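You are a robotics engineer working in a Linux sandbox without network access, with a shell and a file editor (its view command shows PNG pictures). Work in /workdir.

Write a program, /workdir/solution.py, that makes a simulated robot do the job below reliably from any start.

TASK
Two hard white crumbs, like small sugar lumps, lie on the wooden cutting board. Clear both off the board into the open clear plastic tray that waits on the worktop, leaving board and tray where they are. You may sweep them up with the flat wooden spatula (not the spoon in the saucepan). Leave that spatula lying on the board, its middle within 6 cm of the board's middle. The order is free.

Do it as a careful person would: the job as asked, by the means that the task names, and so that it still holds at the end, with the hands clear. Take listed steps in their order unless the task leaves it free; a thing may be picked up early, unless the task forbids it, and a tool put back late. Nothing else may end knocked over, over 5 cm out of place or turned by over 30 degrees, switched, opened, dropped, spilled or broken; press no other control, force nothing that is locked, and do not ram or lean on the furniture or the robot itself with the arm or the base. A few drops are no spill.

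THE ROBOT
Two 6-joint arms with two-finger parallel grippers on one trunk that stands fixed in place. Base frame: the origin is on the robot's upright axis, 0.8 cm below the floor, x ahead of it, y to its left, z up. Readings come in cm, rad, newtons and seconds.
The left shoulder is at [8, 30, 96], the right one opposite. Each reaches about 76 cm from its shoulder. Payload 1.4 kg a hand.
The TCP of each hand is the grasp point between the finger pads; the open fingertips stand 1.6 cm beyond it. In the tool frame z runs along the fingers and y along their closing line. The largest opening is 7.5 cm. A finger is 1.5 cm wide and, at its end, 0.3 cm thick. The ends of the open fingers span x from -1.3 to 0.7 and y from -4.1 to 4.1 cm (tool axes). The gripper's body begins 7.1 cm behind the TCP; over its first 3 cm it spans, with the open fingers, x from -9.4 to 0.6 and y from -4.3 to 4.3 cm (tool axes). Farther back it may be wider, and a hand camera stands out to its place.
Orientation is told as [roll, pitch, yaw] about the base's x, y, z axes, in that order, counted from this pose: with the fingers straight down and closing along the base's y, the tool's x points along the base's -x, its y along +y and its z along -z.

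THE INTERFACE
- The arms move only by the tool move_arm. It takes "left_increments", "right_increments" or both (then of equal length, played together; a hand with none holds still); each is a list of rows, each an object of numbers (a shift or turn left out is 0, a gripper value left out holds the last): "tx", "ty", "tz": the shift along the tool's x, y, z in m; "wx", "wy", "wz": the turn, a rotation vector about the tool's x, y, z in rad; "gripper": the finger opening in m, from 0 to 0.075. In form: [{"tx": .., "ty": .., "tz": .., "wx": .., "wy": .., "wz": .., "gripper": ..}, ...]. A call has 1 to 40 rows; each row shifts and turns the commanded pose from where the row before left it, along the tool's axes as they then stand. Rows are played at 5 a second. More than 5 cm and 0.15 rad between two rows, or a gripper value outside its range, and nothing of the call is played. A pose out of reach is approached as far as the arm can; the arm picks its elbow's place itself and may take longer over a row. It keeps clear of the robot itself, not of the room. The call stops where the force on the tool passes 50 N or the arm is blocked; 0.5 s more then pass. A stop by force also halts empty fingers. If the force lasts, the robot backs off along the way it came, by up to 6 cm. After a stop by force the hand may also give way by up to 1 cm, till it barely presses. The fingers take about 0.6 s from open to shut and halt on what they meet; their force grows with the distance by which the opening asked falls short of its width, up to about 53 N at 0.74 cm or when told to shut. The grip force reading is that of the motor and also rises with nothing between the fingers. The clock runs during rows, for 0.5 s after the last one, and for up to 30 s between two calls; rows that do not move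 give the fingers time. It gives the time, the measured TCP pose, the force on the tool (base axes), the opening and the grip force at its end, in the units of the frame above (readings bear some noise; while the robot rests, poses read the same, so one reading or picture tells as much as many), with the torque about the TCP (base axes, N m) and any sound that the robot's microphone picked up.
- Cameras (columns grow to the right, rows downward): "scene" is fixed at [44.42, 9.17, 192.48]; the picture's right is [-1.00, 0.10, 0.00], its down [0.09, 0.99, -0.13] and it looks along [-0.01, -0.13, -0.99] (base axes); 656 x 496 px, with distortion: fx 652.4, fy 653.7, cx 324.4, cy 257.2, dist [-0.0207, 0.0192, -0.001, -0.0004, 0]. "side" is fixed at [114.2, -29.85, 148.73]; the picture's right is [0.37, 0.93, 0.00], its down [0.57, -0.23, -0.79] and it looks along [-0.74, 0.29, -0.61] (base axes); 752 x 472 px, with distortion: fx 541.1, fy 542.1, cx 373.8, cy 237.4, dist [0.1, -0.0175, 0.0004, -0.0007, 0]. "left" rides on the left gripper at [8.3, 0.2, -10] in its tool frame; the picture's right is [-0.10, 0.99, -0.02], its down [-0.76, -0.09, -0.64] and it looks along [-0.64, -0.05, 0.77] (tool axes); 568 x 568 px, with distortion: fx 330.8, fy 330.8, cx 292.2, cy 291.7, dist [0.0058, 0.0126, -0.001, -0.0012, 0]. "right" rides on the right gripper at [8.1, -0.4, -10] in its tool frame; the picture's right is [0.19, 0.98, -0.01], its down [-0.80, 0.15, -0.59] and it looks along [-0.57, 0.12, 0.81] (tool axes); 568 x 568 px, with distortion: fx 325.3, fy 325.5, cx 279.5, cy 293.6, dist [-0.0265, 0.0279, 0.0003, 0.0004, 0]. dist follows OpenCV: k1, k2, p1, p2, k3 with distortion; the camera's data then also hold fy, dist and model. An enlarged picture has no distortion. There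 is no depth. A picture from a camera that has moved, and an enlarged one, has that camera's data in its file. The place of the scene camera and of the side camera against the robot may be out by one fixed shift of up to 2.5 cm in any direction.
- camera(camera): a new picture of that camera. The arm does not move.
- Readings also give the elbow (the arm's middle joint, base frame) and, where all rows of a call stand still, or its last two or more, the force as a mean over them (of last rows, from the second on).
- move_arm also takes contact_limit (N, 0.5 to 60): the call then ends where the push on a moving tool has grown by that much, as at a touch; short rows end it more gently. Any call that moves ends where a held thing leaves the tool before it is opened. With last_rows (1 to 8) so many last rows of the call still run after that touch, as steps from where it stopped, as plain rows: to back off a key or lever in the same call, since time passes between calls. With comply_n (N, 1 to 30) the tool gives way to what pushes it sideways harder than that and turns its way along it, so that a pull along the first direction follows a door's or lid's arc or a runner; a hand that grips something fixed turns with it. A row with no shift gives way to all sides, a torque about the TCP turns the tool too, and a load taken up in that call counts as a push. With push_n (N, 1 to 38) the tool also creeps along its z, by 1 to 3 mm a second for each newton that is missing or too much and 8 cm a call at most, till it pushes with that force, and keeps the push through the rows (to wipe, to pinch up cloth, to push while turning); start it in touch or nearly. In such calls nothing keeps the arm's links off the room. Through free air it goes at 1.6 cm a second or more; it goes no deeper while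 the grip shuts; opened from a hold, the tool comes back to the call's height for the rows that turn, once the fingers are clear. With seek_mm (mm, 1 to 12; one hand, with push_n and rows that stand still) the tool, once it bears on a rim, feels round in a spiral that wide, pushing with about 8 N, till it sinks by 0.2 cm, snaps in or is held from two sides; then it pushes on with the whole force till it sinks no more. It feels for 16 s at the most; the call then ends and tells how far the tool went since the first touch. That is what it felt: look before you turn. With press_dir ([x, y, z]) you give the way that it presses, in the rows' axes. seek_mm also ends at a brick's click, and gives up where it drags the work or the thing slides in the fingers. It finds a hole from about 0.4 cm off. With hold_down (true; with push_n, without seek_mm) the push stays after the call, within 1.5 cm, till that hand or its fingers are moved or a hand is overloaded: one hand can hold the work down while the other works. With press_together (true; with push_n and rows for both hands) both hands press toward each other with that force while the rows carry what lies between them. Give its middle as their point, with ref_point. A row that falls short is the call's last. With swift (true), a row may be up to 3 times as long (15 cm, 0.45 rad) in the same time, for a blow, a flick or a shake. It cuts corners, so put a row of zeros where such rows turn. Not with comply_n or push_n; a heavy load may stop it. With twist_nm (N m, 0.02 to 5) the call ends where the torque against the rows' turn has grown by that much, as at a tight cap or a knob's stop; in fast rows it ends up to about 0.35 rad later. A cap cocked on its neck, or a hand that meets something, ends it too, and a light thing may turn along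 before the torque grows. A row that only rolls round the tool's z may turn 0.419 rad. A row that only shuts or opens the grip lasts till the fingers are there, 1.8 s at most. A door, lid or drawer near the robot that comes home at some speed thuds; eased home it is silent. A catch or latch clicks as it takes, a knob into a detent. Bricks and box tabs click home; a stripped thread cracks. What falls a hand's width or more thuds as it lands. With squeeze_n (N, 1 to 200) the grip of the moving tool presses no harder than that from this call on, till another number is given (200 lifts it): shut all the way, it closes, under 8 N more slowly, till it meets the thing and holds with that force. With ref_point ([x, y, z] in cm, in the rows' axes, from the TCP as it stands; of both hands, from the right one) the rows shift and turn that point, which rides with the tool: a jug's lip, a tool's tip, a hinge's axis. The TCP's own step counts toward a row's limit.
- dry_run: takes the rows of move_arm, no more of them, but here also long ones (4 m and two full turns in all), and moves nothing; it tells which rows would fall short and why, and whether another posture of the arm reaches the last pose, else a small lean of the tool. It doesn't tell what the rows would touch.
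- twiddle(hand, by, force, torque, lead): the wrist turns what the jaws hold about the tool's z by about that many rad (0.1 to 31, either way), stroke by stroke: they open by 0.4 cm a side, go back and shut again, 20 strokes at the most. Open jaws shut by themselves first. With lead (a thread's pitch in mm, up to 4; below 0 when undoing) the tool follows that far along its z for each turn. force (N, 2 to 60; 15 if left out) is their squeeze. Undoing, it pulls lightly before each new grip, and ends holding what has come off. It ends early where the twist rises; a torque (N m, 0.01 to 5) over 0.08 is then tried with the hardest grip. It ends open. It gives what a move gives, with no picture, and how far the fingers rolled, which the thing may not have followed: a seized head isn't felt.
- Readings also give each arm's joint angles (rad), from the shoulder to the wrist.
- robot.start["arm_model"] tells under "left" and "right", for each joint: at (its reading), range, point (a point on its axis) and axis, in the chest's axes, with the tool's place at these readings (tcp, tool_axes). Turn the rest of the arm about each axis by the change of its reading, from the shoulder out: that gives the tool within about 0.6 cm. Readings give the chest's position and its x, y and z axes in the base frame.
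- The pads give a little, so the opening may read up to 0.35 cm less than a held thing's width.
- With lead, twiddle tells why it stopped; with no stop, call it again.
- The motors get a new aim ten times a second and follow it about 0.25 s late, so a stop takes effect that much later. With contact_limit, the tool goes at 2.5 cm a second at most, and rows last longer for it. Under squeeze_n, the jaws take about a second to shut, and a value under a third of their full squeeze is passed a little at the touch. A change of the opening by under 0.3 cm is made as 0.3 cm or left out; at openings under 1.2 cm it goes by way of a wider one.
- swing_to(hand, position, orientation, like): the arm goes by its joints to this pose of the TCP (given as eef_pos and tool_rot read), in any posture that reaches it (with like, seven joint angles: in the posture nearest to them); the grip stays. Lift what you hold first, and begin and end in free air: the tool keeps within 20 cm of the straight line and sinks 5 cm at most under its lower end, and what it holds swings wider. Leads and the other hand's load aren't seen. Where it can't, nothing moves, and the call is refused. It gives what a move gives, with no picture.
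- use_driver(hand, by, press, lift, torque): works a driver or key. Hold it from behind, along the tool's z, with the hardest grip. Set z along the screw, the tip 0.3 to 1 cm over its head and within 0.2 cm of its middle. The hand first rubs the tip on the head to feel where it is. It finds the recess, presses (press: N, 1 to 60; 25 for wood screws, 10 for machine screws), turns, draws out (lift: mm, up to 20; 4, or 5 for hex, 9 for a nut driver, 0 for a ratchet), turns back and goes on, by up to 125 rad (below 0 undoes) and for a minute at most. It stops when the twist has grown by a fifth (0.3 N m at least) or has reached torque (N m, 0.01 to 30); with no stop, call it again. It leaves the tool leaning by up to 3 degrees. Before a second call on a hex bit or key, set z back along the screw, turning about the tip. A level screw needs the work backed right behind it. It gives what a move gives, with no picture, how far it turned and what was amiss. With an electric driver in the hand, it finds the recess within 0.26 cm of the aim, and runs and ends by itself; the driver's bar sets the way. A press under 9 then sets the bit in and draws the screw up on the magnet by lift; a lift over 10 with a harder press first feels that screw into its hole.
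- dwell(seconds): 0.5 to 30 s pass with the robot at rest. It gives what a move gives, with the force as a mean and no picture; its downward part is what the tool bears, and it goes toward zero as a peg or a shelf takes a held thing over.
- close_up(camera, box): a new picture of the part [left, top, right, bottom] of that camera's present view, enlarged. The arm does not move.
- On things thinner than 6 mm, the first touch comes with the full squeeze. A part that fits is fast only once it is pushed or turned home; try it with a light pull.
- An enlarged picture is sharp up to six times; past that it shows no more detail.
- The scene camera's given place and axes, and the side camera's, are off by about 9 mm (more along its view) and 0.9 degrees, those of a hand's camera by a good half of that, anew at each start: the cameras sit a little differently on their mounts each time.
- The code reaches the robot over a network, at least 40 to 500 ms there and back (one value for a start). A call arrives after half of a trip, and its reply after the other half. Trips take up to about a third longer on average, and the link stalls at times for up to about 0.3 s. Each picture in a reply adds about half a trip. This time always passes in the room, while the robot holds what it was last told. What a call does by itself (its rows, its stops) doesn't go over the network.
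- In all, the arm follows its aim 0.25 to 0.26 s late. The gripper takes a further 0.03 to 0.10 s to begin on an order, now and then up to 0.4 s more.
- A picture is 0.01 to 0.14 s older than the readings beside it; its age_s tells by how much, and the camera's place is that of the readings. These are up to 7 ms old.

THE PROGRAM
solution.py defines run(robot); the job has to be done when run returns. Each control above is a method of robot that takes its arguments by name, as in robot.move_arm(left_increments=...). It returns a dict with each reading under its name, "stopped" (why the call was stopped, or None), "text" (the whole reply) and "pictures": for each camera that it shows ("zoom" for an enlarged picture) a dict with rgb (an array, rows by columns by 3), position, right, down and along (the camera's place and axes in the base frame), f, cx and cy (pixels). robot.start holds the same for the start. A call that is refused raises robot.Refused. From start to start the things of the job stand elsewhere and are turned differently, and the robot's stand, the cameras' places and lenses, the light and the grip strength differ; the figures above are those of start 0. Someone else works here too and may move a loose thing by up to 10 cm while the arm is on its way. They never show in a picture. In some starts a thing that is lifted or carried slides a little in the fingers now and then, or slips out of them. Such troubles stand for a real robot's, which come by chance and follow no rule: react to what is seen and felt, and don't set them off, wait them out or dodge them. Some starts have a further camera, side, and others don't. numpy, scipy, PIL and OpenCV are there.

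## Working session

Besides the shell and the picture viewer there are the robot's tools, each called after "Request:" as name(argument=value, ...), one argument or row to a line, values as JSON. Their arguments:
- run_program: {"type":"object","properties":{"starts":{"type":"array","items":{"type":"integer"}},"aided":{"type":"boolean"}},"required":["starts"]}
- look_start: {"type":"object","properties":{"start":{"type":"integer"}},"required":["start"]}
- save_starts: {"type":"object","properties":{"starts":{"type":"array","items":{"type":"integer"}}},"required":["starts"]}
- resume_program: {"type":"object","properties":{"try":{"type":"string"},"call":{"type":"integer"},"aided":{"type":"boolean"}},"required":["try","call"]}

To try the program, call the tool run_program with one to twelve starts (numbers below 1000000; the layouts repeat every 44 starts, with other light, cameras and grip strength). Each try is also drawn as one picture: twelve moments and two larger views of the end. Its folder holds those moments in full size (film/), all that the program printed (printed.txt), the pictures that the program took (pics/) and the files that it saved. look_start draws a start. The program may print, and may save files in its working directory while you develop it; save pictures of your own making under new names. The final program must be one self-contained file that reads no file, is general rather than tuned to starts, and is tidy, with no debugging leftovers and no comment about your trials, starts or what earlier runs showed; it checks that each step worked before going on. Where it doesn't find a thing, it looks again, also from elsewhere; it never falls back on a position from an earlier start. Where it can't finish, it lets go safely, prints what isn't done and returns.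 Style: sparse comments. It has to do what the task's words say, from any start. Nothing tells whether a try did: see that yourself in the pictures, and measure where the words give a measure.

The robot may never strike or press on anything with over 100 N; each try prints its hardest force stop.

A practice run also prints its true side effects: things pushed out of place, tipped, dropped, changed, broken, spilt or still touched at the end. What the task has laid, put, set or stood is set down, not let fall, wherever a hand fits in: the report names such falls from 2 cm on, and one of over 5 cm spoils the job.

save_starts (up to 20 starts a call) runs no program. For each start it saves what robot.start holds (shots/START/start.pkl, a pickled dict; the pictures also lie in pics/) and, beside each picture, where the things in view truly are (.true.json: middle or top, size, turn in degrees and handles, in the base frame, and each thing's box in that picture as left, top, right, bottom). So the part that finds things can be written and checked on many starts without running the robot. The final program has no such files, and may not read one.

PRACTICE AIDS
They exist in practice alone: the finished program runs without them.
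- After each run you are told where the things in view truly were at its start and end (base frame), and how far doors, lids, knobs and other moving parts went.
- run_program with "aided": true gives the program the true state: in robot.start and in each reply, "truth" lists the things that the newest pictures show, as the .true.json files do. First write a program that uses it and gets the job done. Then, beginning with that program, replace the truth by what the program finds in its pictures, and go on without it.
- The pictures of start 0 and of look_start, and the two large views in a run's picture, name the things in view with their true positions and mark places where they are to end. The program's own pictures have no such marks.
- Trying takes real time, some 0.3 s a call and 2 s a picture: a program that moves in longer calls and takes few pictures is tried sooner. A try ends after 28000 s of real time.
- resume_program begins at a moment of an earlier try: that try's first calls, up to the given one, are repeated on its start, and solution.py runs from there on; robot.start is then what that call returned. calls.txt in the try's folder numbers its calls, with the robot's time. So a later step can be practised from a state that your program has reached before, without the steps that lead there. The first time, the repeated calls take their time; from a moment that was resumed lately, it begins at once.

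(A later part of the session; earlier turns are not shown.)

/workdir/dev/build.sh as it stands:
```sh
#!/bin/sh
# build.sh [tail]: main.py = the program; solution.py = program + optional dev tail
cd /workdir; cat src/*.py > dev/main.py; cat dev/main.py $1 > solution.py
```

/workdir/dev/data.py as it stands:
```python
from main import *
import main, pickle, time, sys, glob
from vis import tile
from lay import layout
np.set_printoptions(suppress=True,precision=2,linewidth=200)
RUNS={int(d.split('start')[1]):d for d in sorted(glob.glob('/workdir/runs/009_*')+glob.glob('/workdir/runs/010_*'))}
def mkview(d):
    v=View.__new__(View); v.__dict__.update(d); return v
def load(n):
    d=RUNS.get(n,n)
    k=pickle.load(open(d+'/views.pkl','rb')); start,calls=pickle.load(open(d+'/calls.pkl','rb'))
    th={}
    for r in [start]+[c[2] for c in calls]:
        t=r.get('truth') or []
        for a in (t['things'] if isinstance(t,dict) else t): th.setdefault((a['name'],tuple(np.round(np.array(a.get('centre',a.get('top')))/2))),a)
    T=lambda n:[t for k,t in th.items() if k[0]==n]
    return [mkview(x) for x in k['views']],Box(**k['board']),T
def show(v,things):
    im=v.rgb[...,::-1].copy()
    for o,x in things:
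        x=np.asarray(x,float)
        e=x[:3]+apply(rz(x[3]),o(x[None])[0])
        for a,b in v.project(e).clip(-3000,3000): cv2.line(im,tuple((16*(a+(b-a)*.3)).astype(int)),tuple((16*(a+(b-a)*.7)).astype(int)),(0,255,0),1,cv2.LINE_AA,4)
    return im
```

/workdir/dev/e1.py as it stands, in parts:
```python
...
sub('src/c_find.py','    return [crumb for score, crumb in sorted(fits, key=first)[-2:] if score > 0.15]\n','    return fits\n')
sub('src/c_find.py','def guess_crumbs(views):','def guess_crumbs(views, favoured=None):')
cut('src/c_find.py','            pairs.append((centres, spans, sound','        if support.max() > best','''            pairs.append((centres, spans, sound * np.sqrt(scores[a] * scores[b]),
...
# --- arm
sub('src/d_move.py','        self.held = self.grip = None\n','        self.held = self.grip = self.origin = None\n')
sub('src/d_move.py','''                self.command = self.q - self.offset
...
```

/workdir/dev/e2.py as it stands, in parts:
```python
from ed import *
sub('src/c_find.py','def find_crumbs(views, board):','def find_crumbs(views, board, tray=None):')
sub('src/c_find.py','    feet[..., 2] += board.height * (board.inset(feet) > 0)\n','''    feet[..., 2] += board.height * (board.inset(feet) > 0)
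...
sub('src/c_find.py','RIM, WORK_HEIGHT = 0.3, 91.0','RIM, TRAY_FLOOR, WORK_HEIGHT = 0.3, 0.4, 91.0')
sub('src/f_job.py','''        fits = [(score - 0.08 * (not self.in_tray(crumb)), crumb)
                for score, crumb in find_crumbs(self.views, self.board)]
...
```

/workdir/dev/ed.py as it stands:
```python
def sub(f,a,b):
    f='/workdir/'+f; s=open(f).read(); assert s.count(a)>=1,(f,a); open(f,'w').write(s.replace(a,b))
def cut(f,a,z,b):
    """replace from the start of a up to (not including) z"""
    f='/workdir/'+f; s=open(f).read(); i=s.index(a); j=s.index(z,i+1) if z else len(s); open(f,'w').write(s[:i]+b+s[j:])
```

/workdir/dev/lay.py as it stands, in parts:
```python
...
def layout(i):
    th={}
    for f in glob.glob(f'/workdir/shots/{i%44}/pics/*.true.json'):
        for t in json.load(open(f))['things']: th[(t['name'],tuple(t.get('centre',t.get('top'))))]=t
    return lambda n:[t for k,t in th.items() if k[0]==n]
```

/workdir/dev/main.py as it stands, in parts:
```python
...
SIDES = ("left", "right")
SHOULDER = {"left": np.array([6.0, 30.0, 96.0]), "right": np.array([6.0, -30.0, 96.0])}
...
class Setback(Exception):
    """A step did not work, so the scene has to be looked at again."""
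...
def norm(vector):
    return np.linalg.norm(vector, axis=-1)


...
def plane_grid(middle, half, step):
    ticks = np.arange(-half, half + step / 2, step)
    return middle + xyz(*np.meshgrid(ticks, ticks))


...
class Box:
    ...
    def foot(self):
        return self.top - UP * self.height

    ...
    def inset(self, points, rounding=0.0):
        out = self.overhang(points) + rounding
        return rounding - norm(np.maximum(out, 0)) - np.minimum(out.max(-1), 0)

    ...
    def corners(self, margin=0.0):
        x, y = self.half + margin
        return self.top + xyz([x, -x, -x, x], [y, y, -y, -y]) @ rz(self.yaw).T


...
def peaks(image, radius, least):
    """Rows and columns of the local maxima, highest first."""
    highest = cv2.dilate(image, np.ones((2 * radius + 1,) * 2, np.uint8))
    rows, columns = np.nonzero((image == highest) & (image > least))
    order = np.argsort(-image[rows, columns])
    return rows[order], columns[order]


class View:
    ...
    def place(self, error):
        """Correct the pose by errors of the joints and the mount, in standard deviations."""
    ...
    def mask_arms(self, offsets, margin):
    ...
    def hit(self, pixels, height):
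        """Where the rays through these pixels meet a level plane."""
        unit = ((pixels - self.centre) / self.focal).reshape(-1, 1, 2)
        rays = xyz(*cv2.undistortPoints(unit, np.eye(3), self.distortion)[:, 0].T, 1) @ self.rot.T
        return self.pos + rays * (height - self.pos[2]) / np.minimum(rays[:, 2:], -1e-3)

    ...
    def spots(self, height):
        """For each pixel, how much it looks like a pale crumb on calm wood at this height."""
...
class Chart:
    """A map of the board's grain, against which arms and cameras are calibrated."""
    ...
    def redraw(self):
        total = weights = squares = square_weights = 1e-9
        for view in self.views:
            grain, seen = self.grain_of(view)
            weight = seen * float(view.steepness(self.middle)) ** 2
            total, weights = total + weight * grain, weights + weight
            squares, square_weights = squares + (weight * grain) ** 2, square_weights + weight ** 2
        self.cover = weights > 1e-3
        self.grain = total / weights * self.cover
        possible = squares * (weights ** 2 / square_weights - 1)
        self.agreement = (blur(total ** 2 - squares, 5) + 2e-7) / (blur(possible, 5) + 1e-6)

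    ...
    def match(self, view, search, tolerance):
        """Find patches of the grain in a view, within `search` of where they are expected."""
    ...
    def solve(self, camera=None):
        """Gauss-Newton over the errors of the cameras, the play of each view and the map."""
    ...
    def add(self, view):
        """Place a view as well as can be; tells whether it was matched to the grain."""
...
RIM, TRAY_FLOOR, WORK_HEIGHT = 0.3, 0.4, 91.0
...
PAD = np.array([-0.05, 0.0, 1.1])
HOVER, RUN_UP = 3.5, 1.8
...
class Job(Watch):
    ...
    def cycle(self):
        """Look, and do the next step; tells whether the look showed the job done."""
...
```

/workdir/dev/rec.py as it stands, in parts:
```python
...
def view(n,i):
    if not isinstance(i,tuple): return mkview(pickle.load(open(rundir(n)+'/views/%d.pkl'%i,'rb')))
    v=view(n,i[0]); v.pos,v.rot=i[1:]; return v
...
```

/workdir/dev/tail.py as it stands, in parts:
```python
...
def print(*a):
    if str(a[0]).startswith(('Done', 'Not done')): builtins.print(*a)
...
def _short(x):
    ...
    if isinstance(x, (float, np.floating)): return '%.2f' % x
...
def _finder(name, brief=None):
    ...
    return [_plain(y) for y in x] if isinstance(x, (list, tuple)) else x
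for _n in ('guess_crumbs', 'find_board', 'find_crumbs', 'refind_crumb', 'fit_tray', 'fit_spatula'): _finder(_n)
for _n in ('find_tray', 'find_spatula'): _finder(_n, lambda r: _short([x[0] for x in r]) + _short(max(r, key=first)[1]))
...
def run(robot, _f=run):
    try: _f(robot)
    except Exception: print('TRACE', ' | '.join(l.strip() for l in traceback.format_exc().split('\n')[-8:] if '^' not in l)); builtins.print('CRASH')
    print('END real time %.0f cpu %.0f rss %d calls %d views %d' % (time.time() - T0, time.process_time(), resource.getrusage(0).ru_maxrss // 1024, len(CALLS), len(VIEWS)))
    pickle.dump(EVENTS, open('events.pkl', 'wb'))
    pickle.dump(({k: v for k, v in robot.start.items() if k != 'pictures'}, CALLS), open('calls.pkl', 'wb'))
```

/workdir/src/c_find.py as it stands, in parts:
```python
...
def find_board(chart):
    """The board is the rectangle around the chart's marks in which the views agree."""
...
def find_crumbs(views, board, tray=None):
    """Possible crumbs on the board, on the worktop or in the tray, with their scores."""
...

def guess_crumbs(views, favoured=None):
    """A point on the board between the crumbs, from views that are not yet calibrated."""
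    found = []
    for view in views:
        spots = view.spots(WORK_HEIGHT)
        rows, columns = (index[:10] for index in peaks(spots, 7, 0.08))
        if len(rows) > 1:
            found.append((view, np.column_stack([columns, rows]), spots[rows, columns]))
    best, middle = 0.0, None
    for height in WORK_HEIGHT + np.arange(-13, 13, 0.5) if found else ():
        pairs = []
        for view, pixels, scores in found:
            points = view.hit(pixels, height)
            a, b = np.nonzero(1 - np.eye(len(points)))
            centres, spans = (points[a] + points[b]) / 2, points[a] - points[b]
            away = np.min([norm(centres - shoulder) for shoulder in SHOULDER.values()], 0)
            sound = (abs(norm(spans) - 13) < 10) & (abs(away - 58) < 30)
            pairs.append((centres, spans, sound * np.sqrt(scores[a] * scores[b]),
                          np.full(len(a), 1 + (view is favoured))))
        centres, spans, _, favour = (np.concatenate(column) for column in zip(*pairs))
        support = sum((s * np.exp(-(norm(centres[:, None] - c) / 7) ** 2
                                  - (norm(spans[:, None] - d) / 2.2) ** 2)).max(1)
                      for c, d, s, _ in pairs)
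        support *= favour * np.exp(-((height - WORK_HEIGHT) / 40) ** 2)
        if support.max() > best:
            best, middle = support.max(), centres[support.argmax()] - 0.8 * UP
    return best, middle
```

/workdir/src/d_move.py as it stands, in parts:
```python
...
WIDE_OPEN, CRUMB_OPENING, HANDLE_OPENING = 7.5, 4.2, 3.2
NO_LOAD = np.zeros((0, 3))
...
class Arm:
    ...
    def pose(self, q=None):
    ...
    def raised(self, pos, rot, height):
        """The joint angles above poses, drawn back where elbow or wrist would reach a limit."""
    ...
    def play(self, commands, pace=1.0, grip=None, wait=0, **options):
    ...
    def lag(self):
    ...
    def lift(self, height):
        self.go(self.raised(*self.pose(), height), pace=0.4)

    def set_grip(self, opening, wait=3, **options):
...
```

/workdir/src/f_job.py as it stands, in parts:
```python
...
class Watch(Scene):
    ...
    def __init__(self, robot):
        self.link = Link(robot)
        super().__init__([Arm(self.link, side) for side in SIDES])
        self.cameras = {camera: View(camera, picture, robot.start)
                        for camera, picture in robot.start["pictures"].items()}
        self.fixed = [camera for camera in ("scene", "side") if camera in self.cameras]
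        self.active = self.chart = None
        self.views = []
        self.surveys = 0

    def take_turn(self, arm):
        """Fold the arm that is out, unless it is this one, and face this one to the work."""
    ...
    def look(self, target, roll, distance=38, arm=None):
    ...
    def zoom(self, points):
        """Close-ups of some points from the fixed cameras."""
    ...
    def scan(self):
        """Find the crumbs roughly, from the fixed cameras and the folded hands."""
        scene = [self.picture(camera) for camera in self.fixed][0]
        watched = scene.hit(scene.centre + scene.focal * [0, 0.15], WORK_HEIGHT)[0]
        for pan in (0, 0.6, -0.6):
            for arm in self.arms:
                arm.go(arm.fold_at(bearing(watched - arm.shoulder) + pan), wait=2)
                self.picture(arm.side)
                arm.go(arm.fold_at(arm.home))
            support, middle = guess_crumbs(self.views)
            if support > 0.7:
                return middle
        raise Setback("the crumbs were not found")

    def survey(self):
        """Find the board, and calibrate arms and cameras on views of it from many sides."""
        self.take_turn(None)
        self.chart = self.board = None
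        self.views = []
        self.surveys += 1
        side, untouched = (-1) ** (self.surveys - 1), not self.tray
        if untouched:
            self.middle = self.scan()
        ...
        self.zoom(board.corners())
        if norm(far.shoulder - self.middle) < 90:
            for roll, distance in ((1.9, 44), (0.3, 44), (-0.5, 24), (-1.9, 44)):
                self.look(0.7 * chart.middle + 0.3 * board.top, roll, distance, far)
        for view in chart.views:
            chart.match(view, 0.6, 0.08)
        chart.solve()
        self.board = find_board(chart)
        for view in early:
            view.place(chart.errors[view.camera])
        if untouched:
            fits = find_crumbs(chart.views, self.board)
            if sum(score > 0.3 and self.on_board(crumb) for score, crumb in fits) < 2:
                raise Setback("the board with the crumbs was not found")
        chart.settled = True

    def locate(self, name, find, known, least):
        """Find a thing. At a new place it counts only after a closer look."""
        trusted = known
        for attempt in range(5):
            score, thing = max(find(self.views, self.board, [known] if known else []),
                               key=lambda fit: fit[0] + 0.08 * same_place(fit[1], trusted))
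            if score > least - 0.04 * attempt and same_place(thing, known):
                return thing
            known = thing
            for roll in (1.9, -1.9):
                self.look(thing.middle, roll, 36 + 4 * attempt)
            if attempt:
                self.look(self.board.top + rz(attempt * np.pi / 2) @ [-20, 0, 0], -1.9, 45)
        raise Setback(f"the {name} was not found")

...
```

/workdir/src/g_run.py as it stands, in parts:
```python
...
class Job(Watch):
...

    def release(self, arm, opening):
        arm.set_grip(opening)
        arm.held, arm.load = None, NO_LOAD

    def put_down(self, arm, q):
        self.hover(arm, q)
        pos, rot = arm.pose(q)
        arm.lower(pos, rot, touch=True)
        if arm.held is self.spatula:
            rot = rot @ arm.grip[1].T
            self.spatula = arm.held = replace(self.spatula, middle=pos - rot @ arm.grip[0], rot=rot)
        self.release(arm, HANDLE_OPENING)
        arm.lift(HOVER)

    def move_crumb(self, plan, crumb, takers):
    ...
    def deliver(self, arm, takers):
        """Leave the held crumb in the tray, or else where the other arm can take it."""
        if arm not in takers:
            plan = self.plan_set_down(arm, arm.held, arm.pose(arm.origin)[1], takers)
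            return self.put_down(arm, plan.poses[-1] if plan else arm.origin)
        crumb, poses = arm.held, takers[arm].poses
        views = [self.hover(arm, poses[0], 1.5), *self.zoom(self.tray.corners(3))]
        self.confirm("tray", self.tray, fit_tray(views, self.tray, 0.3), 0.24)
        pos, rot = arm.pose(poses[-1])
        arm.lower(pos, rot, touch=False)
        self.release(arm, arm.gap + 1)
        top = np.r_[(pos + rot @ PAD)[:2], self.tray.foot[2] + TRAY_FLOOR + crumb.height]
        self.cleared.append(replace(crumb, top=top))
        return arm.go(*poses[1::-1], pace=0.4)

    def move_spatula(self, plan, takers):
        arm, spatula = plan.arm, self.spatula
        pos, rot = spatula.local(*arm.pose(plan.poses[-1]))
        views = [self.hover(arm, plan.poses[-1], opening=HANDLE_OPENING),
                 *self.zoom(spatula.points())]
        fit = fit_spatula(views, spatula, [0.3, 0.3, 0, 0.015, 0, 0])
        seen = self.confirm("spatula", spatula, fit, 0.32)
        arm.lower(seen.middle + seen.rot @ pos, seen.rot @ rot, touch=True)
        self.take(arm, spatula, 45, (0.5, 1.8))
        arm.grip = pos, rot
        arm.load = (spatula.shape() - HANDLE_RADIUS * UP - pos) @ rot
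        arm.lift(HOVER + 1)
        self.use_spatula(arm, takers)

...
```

Request:
resume_program(
  try="017_start241",
  call=177,
  aided=true,
)

```text
start 241: the program ran to its end; ended at 421 s after 5 calls; force stops 0; side effects: none; picture: runs/018_start241/film.png
truly, at the start (base frame, cm): sugar cube middle [70.5, -14.1, 97.6], turned -95.0 degrees; food box middle [66.9, 4.8, 97.7], turned 113.0 degrees; sugar cube middle [60.0, -13.3, 97.6], turned -95.0 degrees; wooden spatula middle [38.4, -24.6, 95.2], turned -107.0 degrees; board top [64.3, -25.3, 96.9], turned -95.0 degrees; small burner cap middle [52.8, 34.1, 97.1], turned -94.0 degrees; small burner crown middle [52.8, 34.1, 96.3], turned -94.0 degrees; front right ring knob middle [51.5, 19.1, 96.5], turned to 0.0 degrees (shut 0.0, open 160.0); front left ring knob middle [57.7, 18.7, 96.5], turned to 0.0 degrees (shut 0.0, open 160.0); wooden spoon middle [53.6, 54.0, 108.6], turned 48.0 degrees; utensil drawer middle [54.4, 17.2, 80.4], slid to 0.0 (shut 0.0, open 40.1); narrow pan support middle [65.1, 34.4, 97.1], turned -94.0 degrees; back left ring knob middle [63.7, 18.3, 96.5], turned to 0.0 degrees (shut 0.0, open 160.0); black saucepan middle [54.7, 51.6, 106.9], turned -90.0 degrees; back right ring knob middle [69.5, 17.9, 96.5], turned to 0.0 degrees (shut 0.0, open 160.0); cutlery drawer middle [56.7, 54.3, 80.4], slid to 0.0 (shut 0.0, open 40.1)
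truly, at the end (base frame, cm): sugar cube middle [65.0, 9.8, 95.8], turned -141.0 degrees; food box middle [66.9, 4.9, 97.7], turned 113.0 degrees; sugar cube middle [67.2, 9.8, 95.8], turned 142.0 degrees; wooden spatula middle [64.3, -26.3, 97.5], turned -138.0 degrees; board top [64.3, -25.3, 96.9], turned -95.0 degrees; back left ring knob middle [63.7, 18.3, 96.5], turned to 0.0 degrees (shut 0.0, open 160.0); back right ring knob middle [69.5, 17.9, 96.5], turned to 0.0 degrees (shut 0.0, open 160.0); front left ring knob middle [57.7, 18.7, 96.5], turned to 0.0 degrees (shut 0.0, open 160.0); front right ring knob middle [51.5, 19.1, 96.5], turned to 0.0 degrees (shut 0.0, open 160.0); utensil drawer middle [54.4, 17.2, 80.4], slid to 0.0 (shut 0.0, open 40.1); narrow pan support middle [65.1, 34.4, 97.1], turned -94.0 degrees; wooden board middle [64.3, -25.3, 95.8], turned -95.0 degrees; green gas lighter middle [91.4, 7.7, 95.6], turned -145.0 degrees; back right burner cap middle [80.1, 32.6, 97.1], turned -96.0 degrees; small burner cap middle [52.8, 34.1, 97.1], turned -94.0 degrees; back right burner crown middle [80.1, 32.6, 96.3], turned -94.0 degrees
truly, parts that move: front right ring knob turns from 0 (shut) to 160 (open) degrees: 0 at the start, 0 to 0 on the way, 0 at the end; front left ring knob turns from 0 (shut) to 160 (open) degrees: 0 at the start, 0 to 0 on the way, 0 at the end; utensil drawer slides from 0 (shut) to 401 (open) mm: 0 at the start, 0 to 0 on the way, 0 at the end; back left ring knob turns from 0 (shut) to 160 (open) degrees: 0 at the start, 0 to 0 on the way, 0 at the end; back right ring knob turns from 0 (shut) to 160 (open) degrees: 0 at the start, 0 to 0 on the way, 0 at the end; cutlery drawer slides from 0 (shut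) to 401 (open) mm: 0 at the start, 0 to 0 on the way, 0 at the end; cloth drawer slides from 0 (shut) to 401 (open) mm: 0 at the start, 0 to 0 on the way, 0 at the end; dial turns from 0 (shut) to 355 (open) degrees: 0 at the start, 0 to 0 on the way, 0 at the end
[-0.95  0.05 -0.31]
start 410.5 2.51 [[65.8, 5.2, 101.3]]
shut 413.5 0.0 []
open 415.2 2.5 []
wait 416.7 2.5 []
wider 418.3 3.5 []
wait 421.2 3.5 []
```

```bash
cd /workdir/dev && cat > e4.py <<'E'
from ed import *
cut('src/g_run.py','    def release','    def put_down','''    def release(self, arm, opening, rise):
        """Let go, rise, and shut the fingers to feel that nothing has stuck to them."""
        arm.set_grip(opening)
        burden, arm.held, arm.load = (arm.held, arm.load), None, NO_LOAD
        arm.lift(rise)
        arm.set_grip(0, wait=6)
        if arm.gap > 0.7:
            arm.held, arm.load = burden
            raise Setback("the fingers did not come free")

''')
sub('src/g_run.py','''        self.release(arm, HANDLE_OPENING)
        arm.lift(HOVER)
''','''        self.release(arm, HANDLE_OPENING, HOVER + 1)
''')
cut('src/g_run.py','        self.release(arm, arm.gap + 1)','    def move_spatula','''        spot, floor = pos + rot @ PAD, self.tray.foot[2] + TRAY_FLOOR
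        self.release(arm, arm.gap + 1, max(floor + 4 - spot[2], 0.5))
        self.cleared.append(replace(crumb, top=np.r_[spot[:2], floor + crumb.height]))
        return arm.lift(self.tray.top[2] + 3 - min(spot[2], self.tray.top[2]))

''')
sub('src/g_run.py','spatula, fit, 0.32)','spatula, fit, 0.42)')
sub('src/d_move.py','self.raised(*self.pose(), height), pace','self.raised(*self.pose(), height + max(self.lag()[2], 0)), pace')
E
python e4.py; sh build.sh dev/tail.py; cat > t34.py <<'E'
from rec import *
def fresh(n,i):
    v=view(n,i); v.play[:]=0; v.place(np.zeros(12)); v.noise=.5; v.mask_arms({s:0 for s in SIDES},22); return v
if __name__=='__main__':
  for i in range(5):
    v=fresh('../runs/017_start228',i); s=v.spots(WORK_HEIGHT); r,c=(x[:5] for x in peaks(s,7,.08))
    print(v.camera,*['%s %.2f'%(p[:2].round(0),s[a,b]) for p,a,b in zip(v.hit(np.column_stack([c,r]),87),r,c)])
E
python t34.py
```

```text
scene [ 49. -18.] 0.61 [ 58. -20.] 0.61 [49. -6.] 0.44 [57. -4.] 0.39 [ 70. -27.] 0.35
side [-13.  57.] 0.48 [-26.  58.] 0.44 [-39.  58.] 0.38 [53.  1.] 0.38 [ 59. -20.] 0.37
left [58.  3.] 0.58 [ 47. -12.] 0.58 [46. -0.] 0.51 [ 37. -29.] 0.51 [ 54. -13.] 0.44
right [ 61. -18.] 0.76 [176. -56.] 0.57 [ 81. -41.] 0.51 [160. -49.] 0.42 [142. -46.] 0.41
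right [ 51. -17.] 0.69 [59. -1.] 0.61 [49. -6.] 0.21 [ 64. -16.] 0.17 [48.  2.] 0.17
```

```bash
cd /workdir/dev && cat > t35.py <<'E'
from rec import *
import os
def reset(v):
    v.play=np.zeros(6); v.place(np.zeros(12)); v.noise=.5; v.mask_arms({s:0 for s in SIDES},22); return v
def found_of(views):
    found=[]
    for view in views:
        spots = view.spots(WORK_HEIGHT)
        rows, columns = (index[:10] for index in peaks(spots, 7, 0.08))
        found.append((view, np.column_stack([columns, rows]), spots[rows, columns]))
    return found
def margin(found,T):
    t=f=0; fm=None; mid=T.mean(0); sp=T[0]-T[1]
    for height in WORK_HEIGHT + np.arange(-13, 13, 1):
        pairs = []
        for view, pixels, scores in found:
            if len(pixels)<2: continue
            points = view.hit(pixels, height)
            a, b = np.nonzero(1 - np.eye(len(points)))
            centres, spans = (points[a] + points[b]) / 2, points[a] - points[b]
            away = np.min([norm(centres - shoulder) for shoulder in SHOULDER.values()], 0)
            sound = (abs(norm(spans) - 13) < 10) & (abs(away - 58) < 30)
            pairs.append((centres, spans, sound * np.sqrt(scores[a] * scores[b])))
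        centres, spans, _ = (np.concatenate(column) for column in zip(*pairs))
        support = sum((s * np.exp(-(norm(centres[:, None] - c) / 7) ** 2 - (norm(spans[:, None] - d) / 2.2) ** 2)).max(1) for c, d, s in pairs) * np.exp(-((height - WORK_HEIGHT) / 40) ** 2)
        true=(norm((centres-mid)[:,:2])<7)&(np.minimum(norm(spans-sp),norm(spans+sp))<3.5)
        t=max(t,(support*true).max()); k=(support*~true*(norm((centres-mid)[:,:2])>7)); 
        if k.max()>f: f=k.max(); fm=norm((centres[k.argmax()]-mid)[:2])
    return '%.1f/%.1f(%.0f)'%(t,f,fm)
if __name__=='__main__':
  ds={d.split('start')[1]:d for d in sorted(glob.glob('/workdir/runs/01[4-7]*'))}
  for n,d in list(ds.items())[int(sys.argv[1])::2]:
    T=np.array([c['centre'] for c in layout(int(n)%44)('sugar cube')])
    V=[reset(view(d,i)) for i in range(7)]; k=4 if V[1].camera=='side' else 3
    F=found_of(V[:k+3]); print(n,k,margin(F[:k],T),margin(F[:k+1],T),margin(F,T),flush=True)
E
(python t35.py 0 > o1 & python t35.py 1 > o2; wait); cat o1 o2
```

```text
222 4 2.1/1.2(9) 2.8/1.5(7) 4.2/2.5(7)
225 4 1.7/1.2(7) 2.3/1.5(7) 3.4/2.2(7)
259 4 1.3/0.8(7) 1.8/0.8(7) 2.7/1.1(8)
227 4 2.1/1.3(7) 2.7/1.7(7) 3.9/2.6(7)
230 4 1.9/1.2(7) 2.5/1.6(7) 3.3/2.2(7)
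232 4 1.9/1.2(7) 2.6/1.4(7) 3.9/2.0(8)
234 4 1.8/0.9(8) 2.4/1.1(7) 3.4/2.0(7)
236 4 1.8/0.9(8) 2.4/1.3(8) 3.5/1.9(8)
238 4 1.9/1.1(8) 2.6/1.4(8) 4.0/2.1(7)
240 4 1.8/1.0(7) 2.5/1.3(8) 3.8/2.2(8)
242 4 2.2/1.2(9) 2.8/1.5(9) 3.9/2.1(9)
223 4 1.5/1.1(7) 2.2/1.4(7) 3.6/2.4(7)
229 4 1.5/1.0(7) 1.9/1.3(7) 3.1/2.3(8)
226 4 1.7/1.4(9) 2.2/1.6(9) 3.6/2.3(8)
228 4 0.7/0.8(8) 0.7/1.0(12) 1.9/1.6(10)
231 4 0.6/0.7(17) 0.9/0.9(8) 2.3/1.8(7)
233 4 1.8/0.8(8) 1.8/1.1(11) 2.4/1.3(11)
235 4 2.2/1.3(8) 2.7/1.6(8) 3.8/2.3(8)
237 4 0.6/0.6(7) 1.0/0.6(7) 1.5/0.8(9)
239 4 1.6/1.0(8) 2.2/1.4(8) 3.6/2.4(8)
241 4 1.8/0.9(7) 2.3/1.2(8) 3.4/1.6(7)
```

```bash
cd /workdir/dev && echo "no side:" $(for d in ../shots/*; do ls $d/pics | grep -q side || basename $d; done); cat > e5.py <<'E'
from ed import *
sub('src/c_find.py','def guess_crumbs(views, favoured=None):','def guess_crumbs(views):')
cut('src/c_find.py','            pairs.append((centres, spans, sound','        if support.max() > best','''            pairs.append((centres, spans, sound * np.sqrt(scores[a] * scores[b])))
        centres, spans, _ = (np.concatenate(column) for column in zip(*pairs))
        support = sum((s * np.exp(-(norm(centres[:, None] - c) / 7) ** 2
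                                  - (norm(spans[:, None] - d) / 2.2) ** 2)).max(1)
                      for c, d, s in pairs) * np.exp(-((height - WORK_HEIGHT) / 40) ** 2)
''')
cut('src/f_job.py','    def survey','    def locate','''    def close_in(self, arm, rolls):
        """Look at the crumbs from near by, till the views are aimed at where they show them."""
        for _ in range(3):
            aim = self.middle
            views = [self.look(aim, roll, arm=arm) for roll in rolls]
            if not self.tray:
                self.middle = guess_crumbs(self.views)[1]
            if norm((self.middle - aim)[:2]) < 5:
                break
        return views

    def fit_board(self):
        """Find the board in the chart. Before the work begins, both crumbs have to be on it."""
        board = find_board(self.chart)
        if not self.tray:
            fits = find_crumbs(self.chart.views, board)
            if sum(score > 0.25 and board.inset(crumb.top) > 1 for score, crumb in fits) < 2:
                raise Setback("the board was not found")
        self.board = board
        return board

    def survey(self):
        """Find the board, and calibrate arms and cameras on views of it from many sides."""
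        self.take_turn(None)
        self.chart = self.board = None
        self.views = []
        if not self.tray:
            self.middle = self.scan()
        near, far = sorted(self.arms, key=lambda arm: norm(arm.shoulder - self.middle))
        side = next(self.survey_sides)
        views = self.close_in(near, (1.9 * side, 0, -1.9 * side))
        early = [view for view in self.views if view not in views]
        self.chart = chart = Chart(self.middle, views[0])
        for view in views[1:] * 2:
            if view not in chart.views and chart.add(view):
                near.offset = view.offset
        board = self.fit_board()
        grid = plane_grid(board.top, 20, 2.2)
        chart.marks = grid[board.inset(grid) > 2.5]
        for roll, distance in ((-1.9, 48), (0.8, 24), (1.9, 48)):
            self.look(board.top, roll * side, distance, near)
        self.look(board.top * [0.8, 0.8, 1], 1.9 * side, 44, near)
        self.take_turn(None)
        self.zoom(board.corners())
        if norm(far.shoulder - self.middle) < 90:
            for roll, distance in ((1.9, 44), (0.3, 44), (-0.5, 24), (-1.9, 44)):
                self.look(0.7 * chart.middle + 0.3 * board.top, roll, distance, far)
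        for view in chart.views:
            chart.match(view, 0.6, 0.08)
        chart.solve()
        self.fit_board()
        for view in early:
            view.place(chart.errors[view.camera])
        chart.settled = True

''')
sub('src/f_job.py','        self.surveys = 0\n','        self.survey_sides = itertools.cycle((1, -1))\n')
sub('src/f_job.py','''        early = [view for view in self.views if view not in views]
''','')
sub('src/f_job.py','        for view in early:\n','        for view in self.views:\n')
sub('dev/tail.py',"for _n in ('guess_crumbs', 'find_board', 'find_crumbs',","_finder('find_crumbs', lambda r: _short(sorted(r, key=first)[::-1][:3]))\nfor _n in ('guess_crumbs', 'find_board',")
E
python e5.py; sh build.sh dev/tail.py; grep -L 'side' ../runs/0*/log.txt | head -20
```

```text
no side:
```

```bash
cd /workdir/dev && python - <<'E'
from ed import *
sub('src/f_job.py','''            if support > 0.7:
                return middle
        raise Setback("the crumbs were not found")
''','''            if support > 0.7:
                break
        if support < 0.3:
            raise Setback("the crumbs were not found")
        return middle
''')
sub('dev/tail.py',"    try: _f(robot)\n","    if int(os.getcwd().split('start')[-1]) % 2: robot.start['pictures'].pop('side', None)\n    try: _f(robot)\n")
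E
sh build.sh dev/tail.py; python -c "import main"
```

```text
(no output)
```

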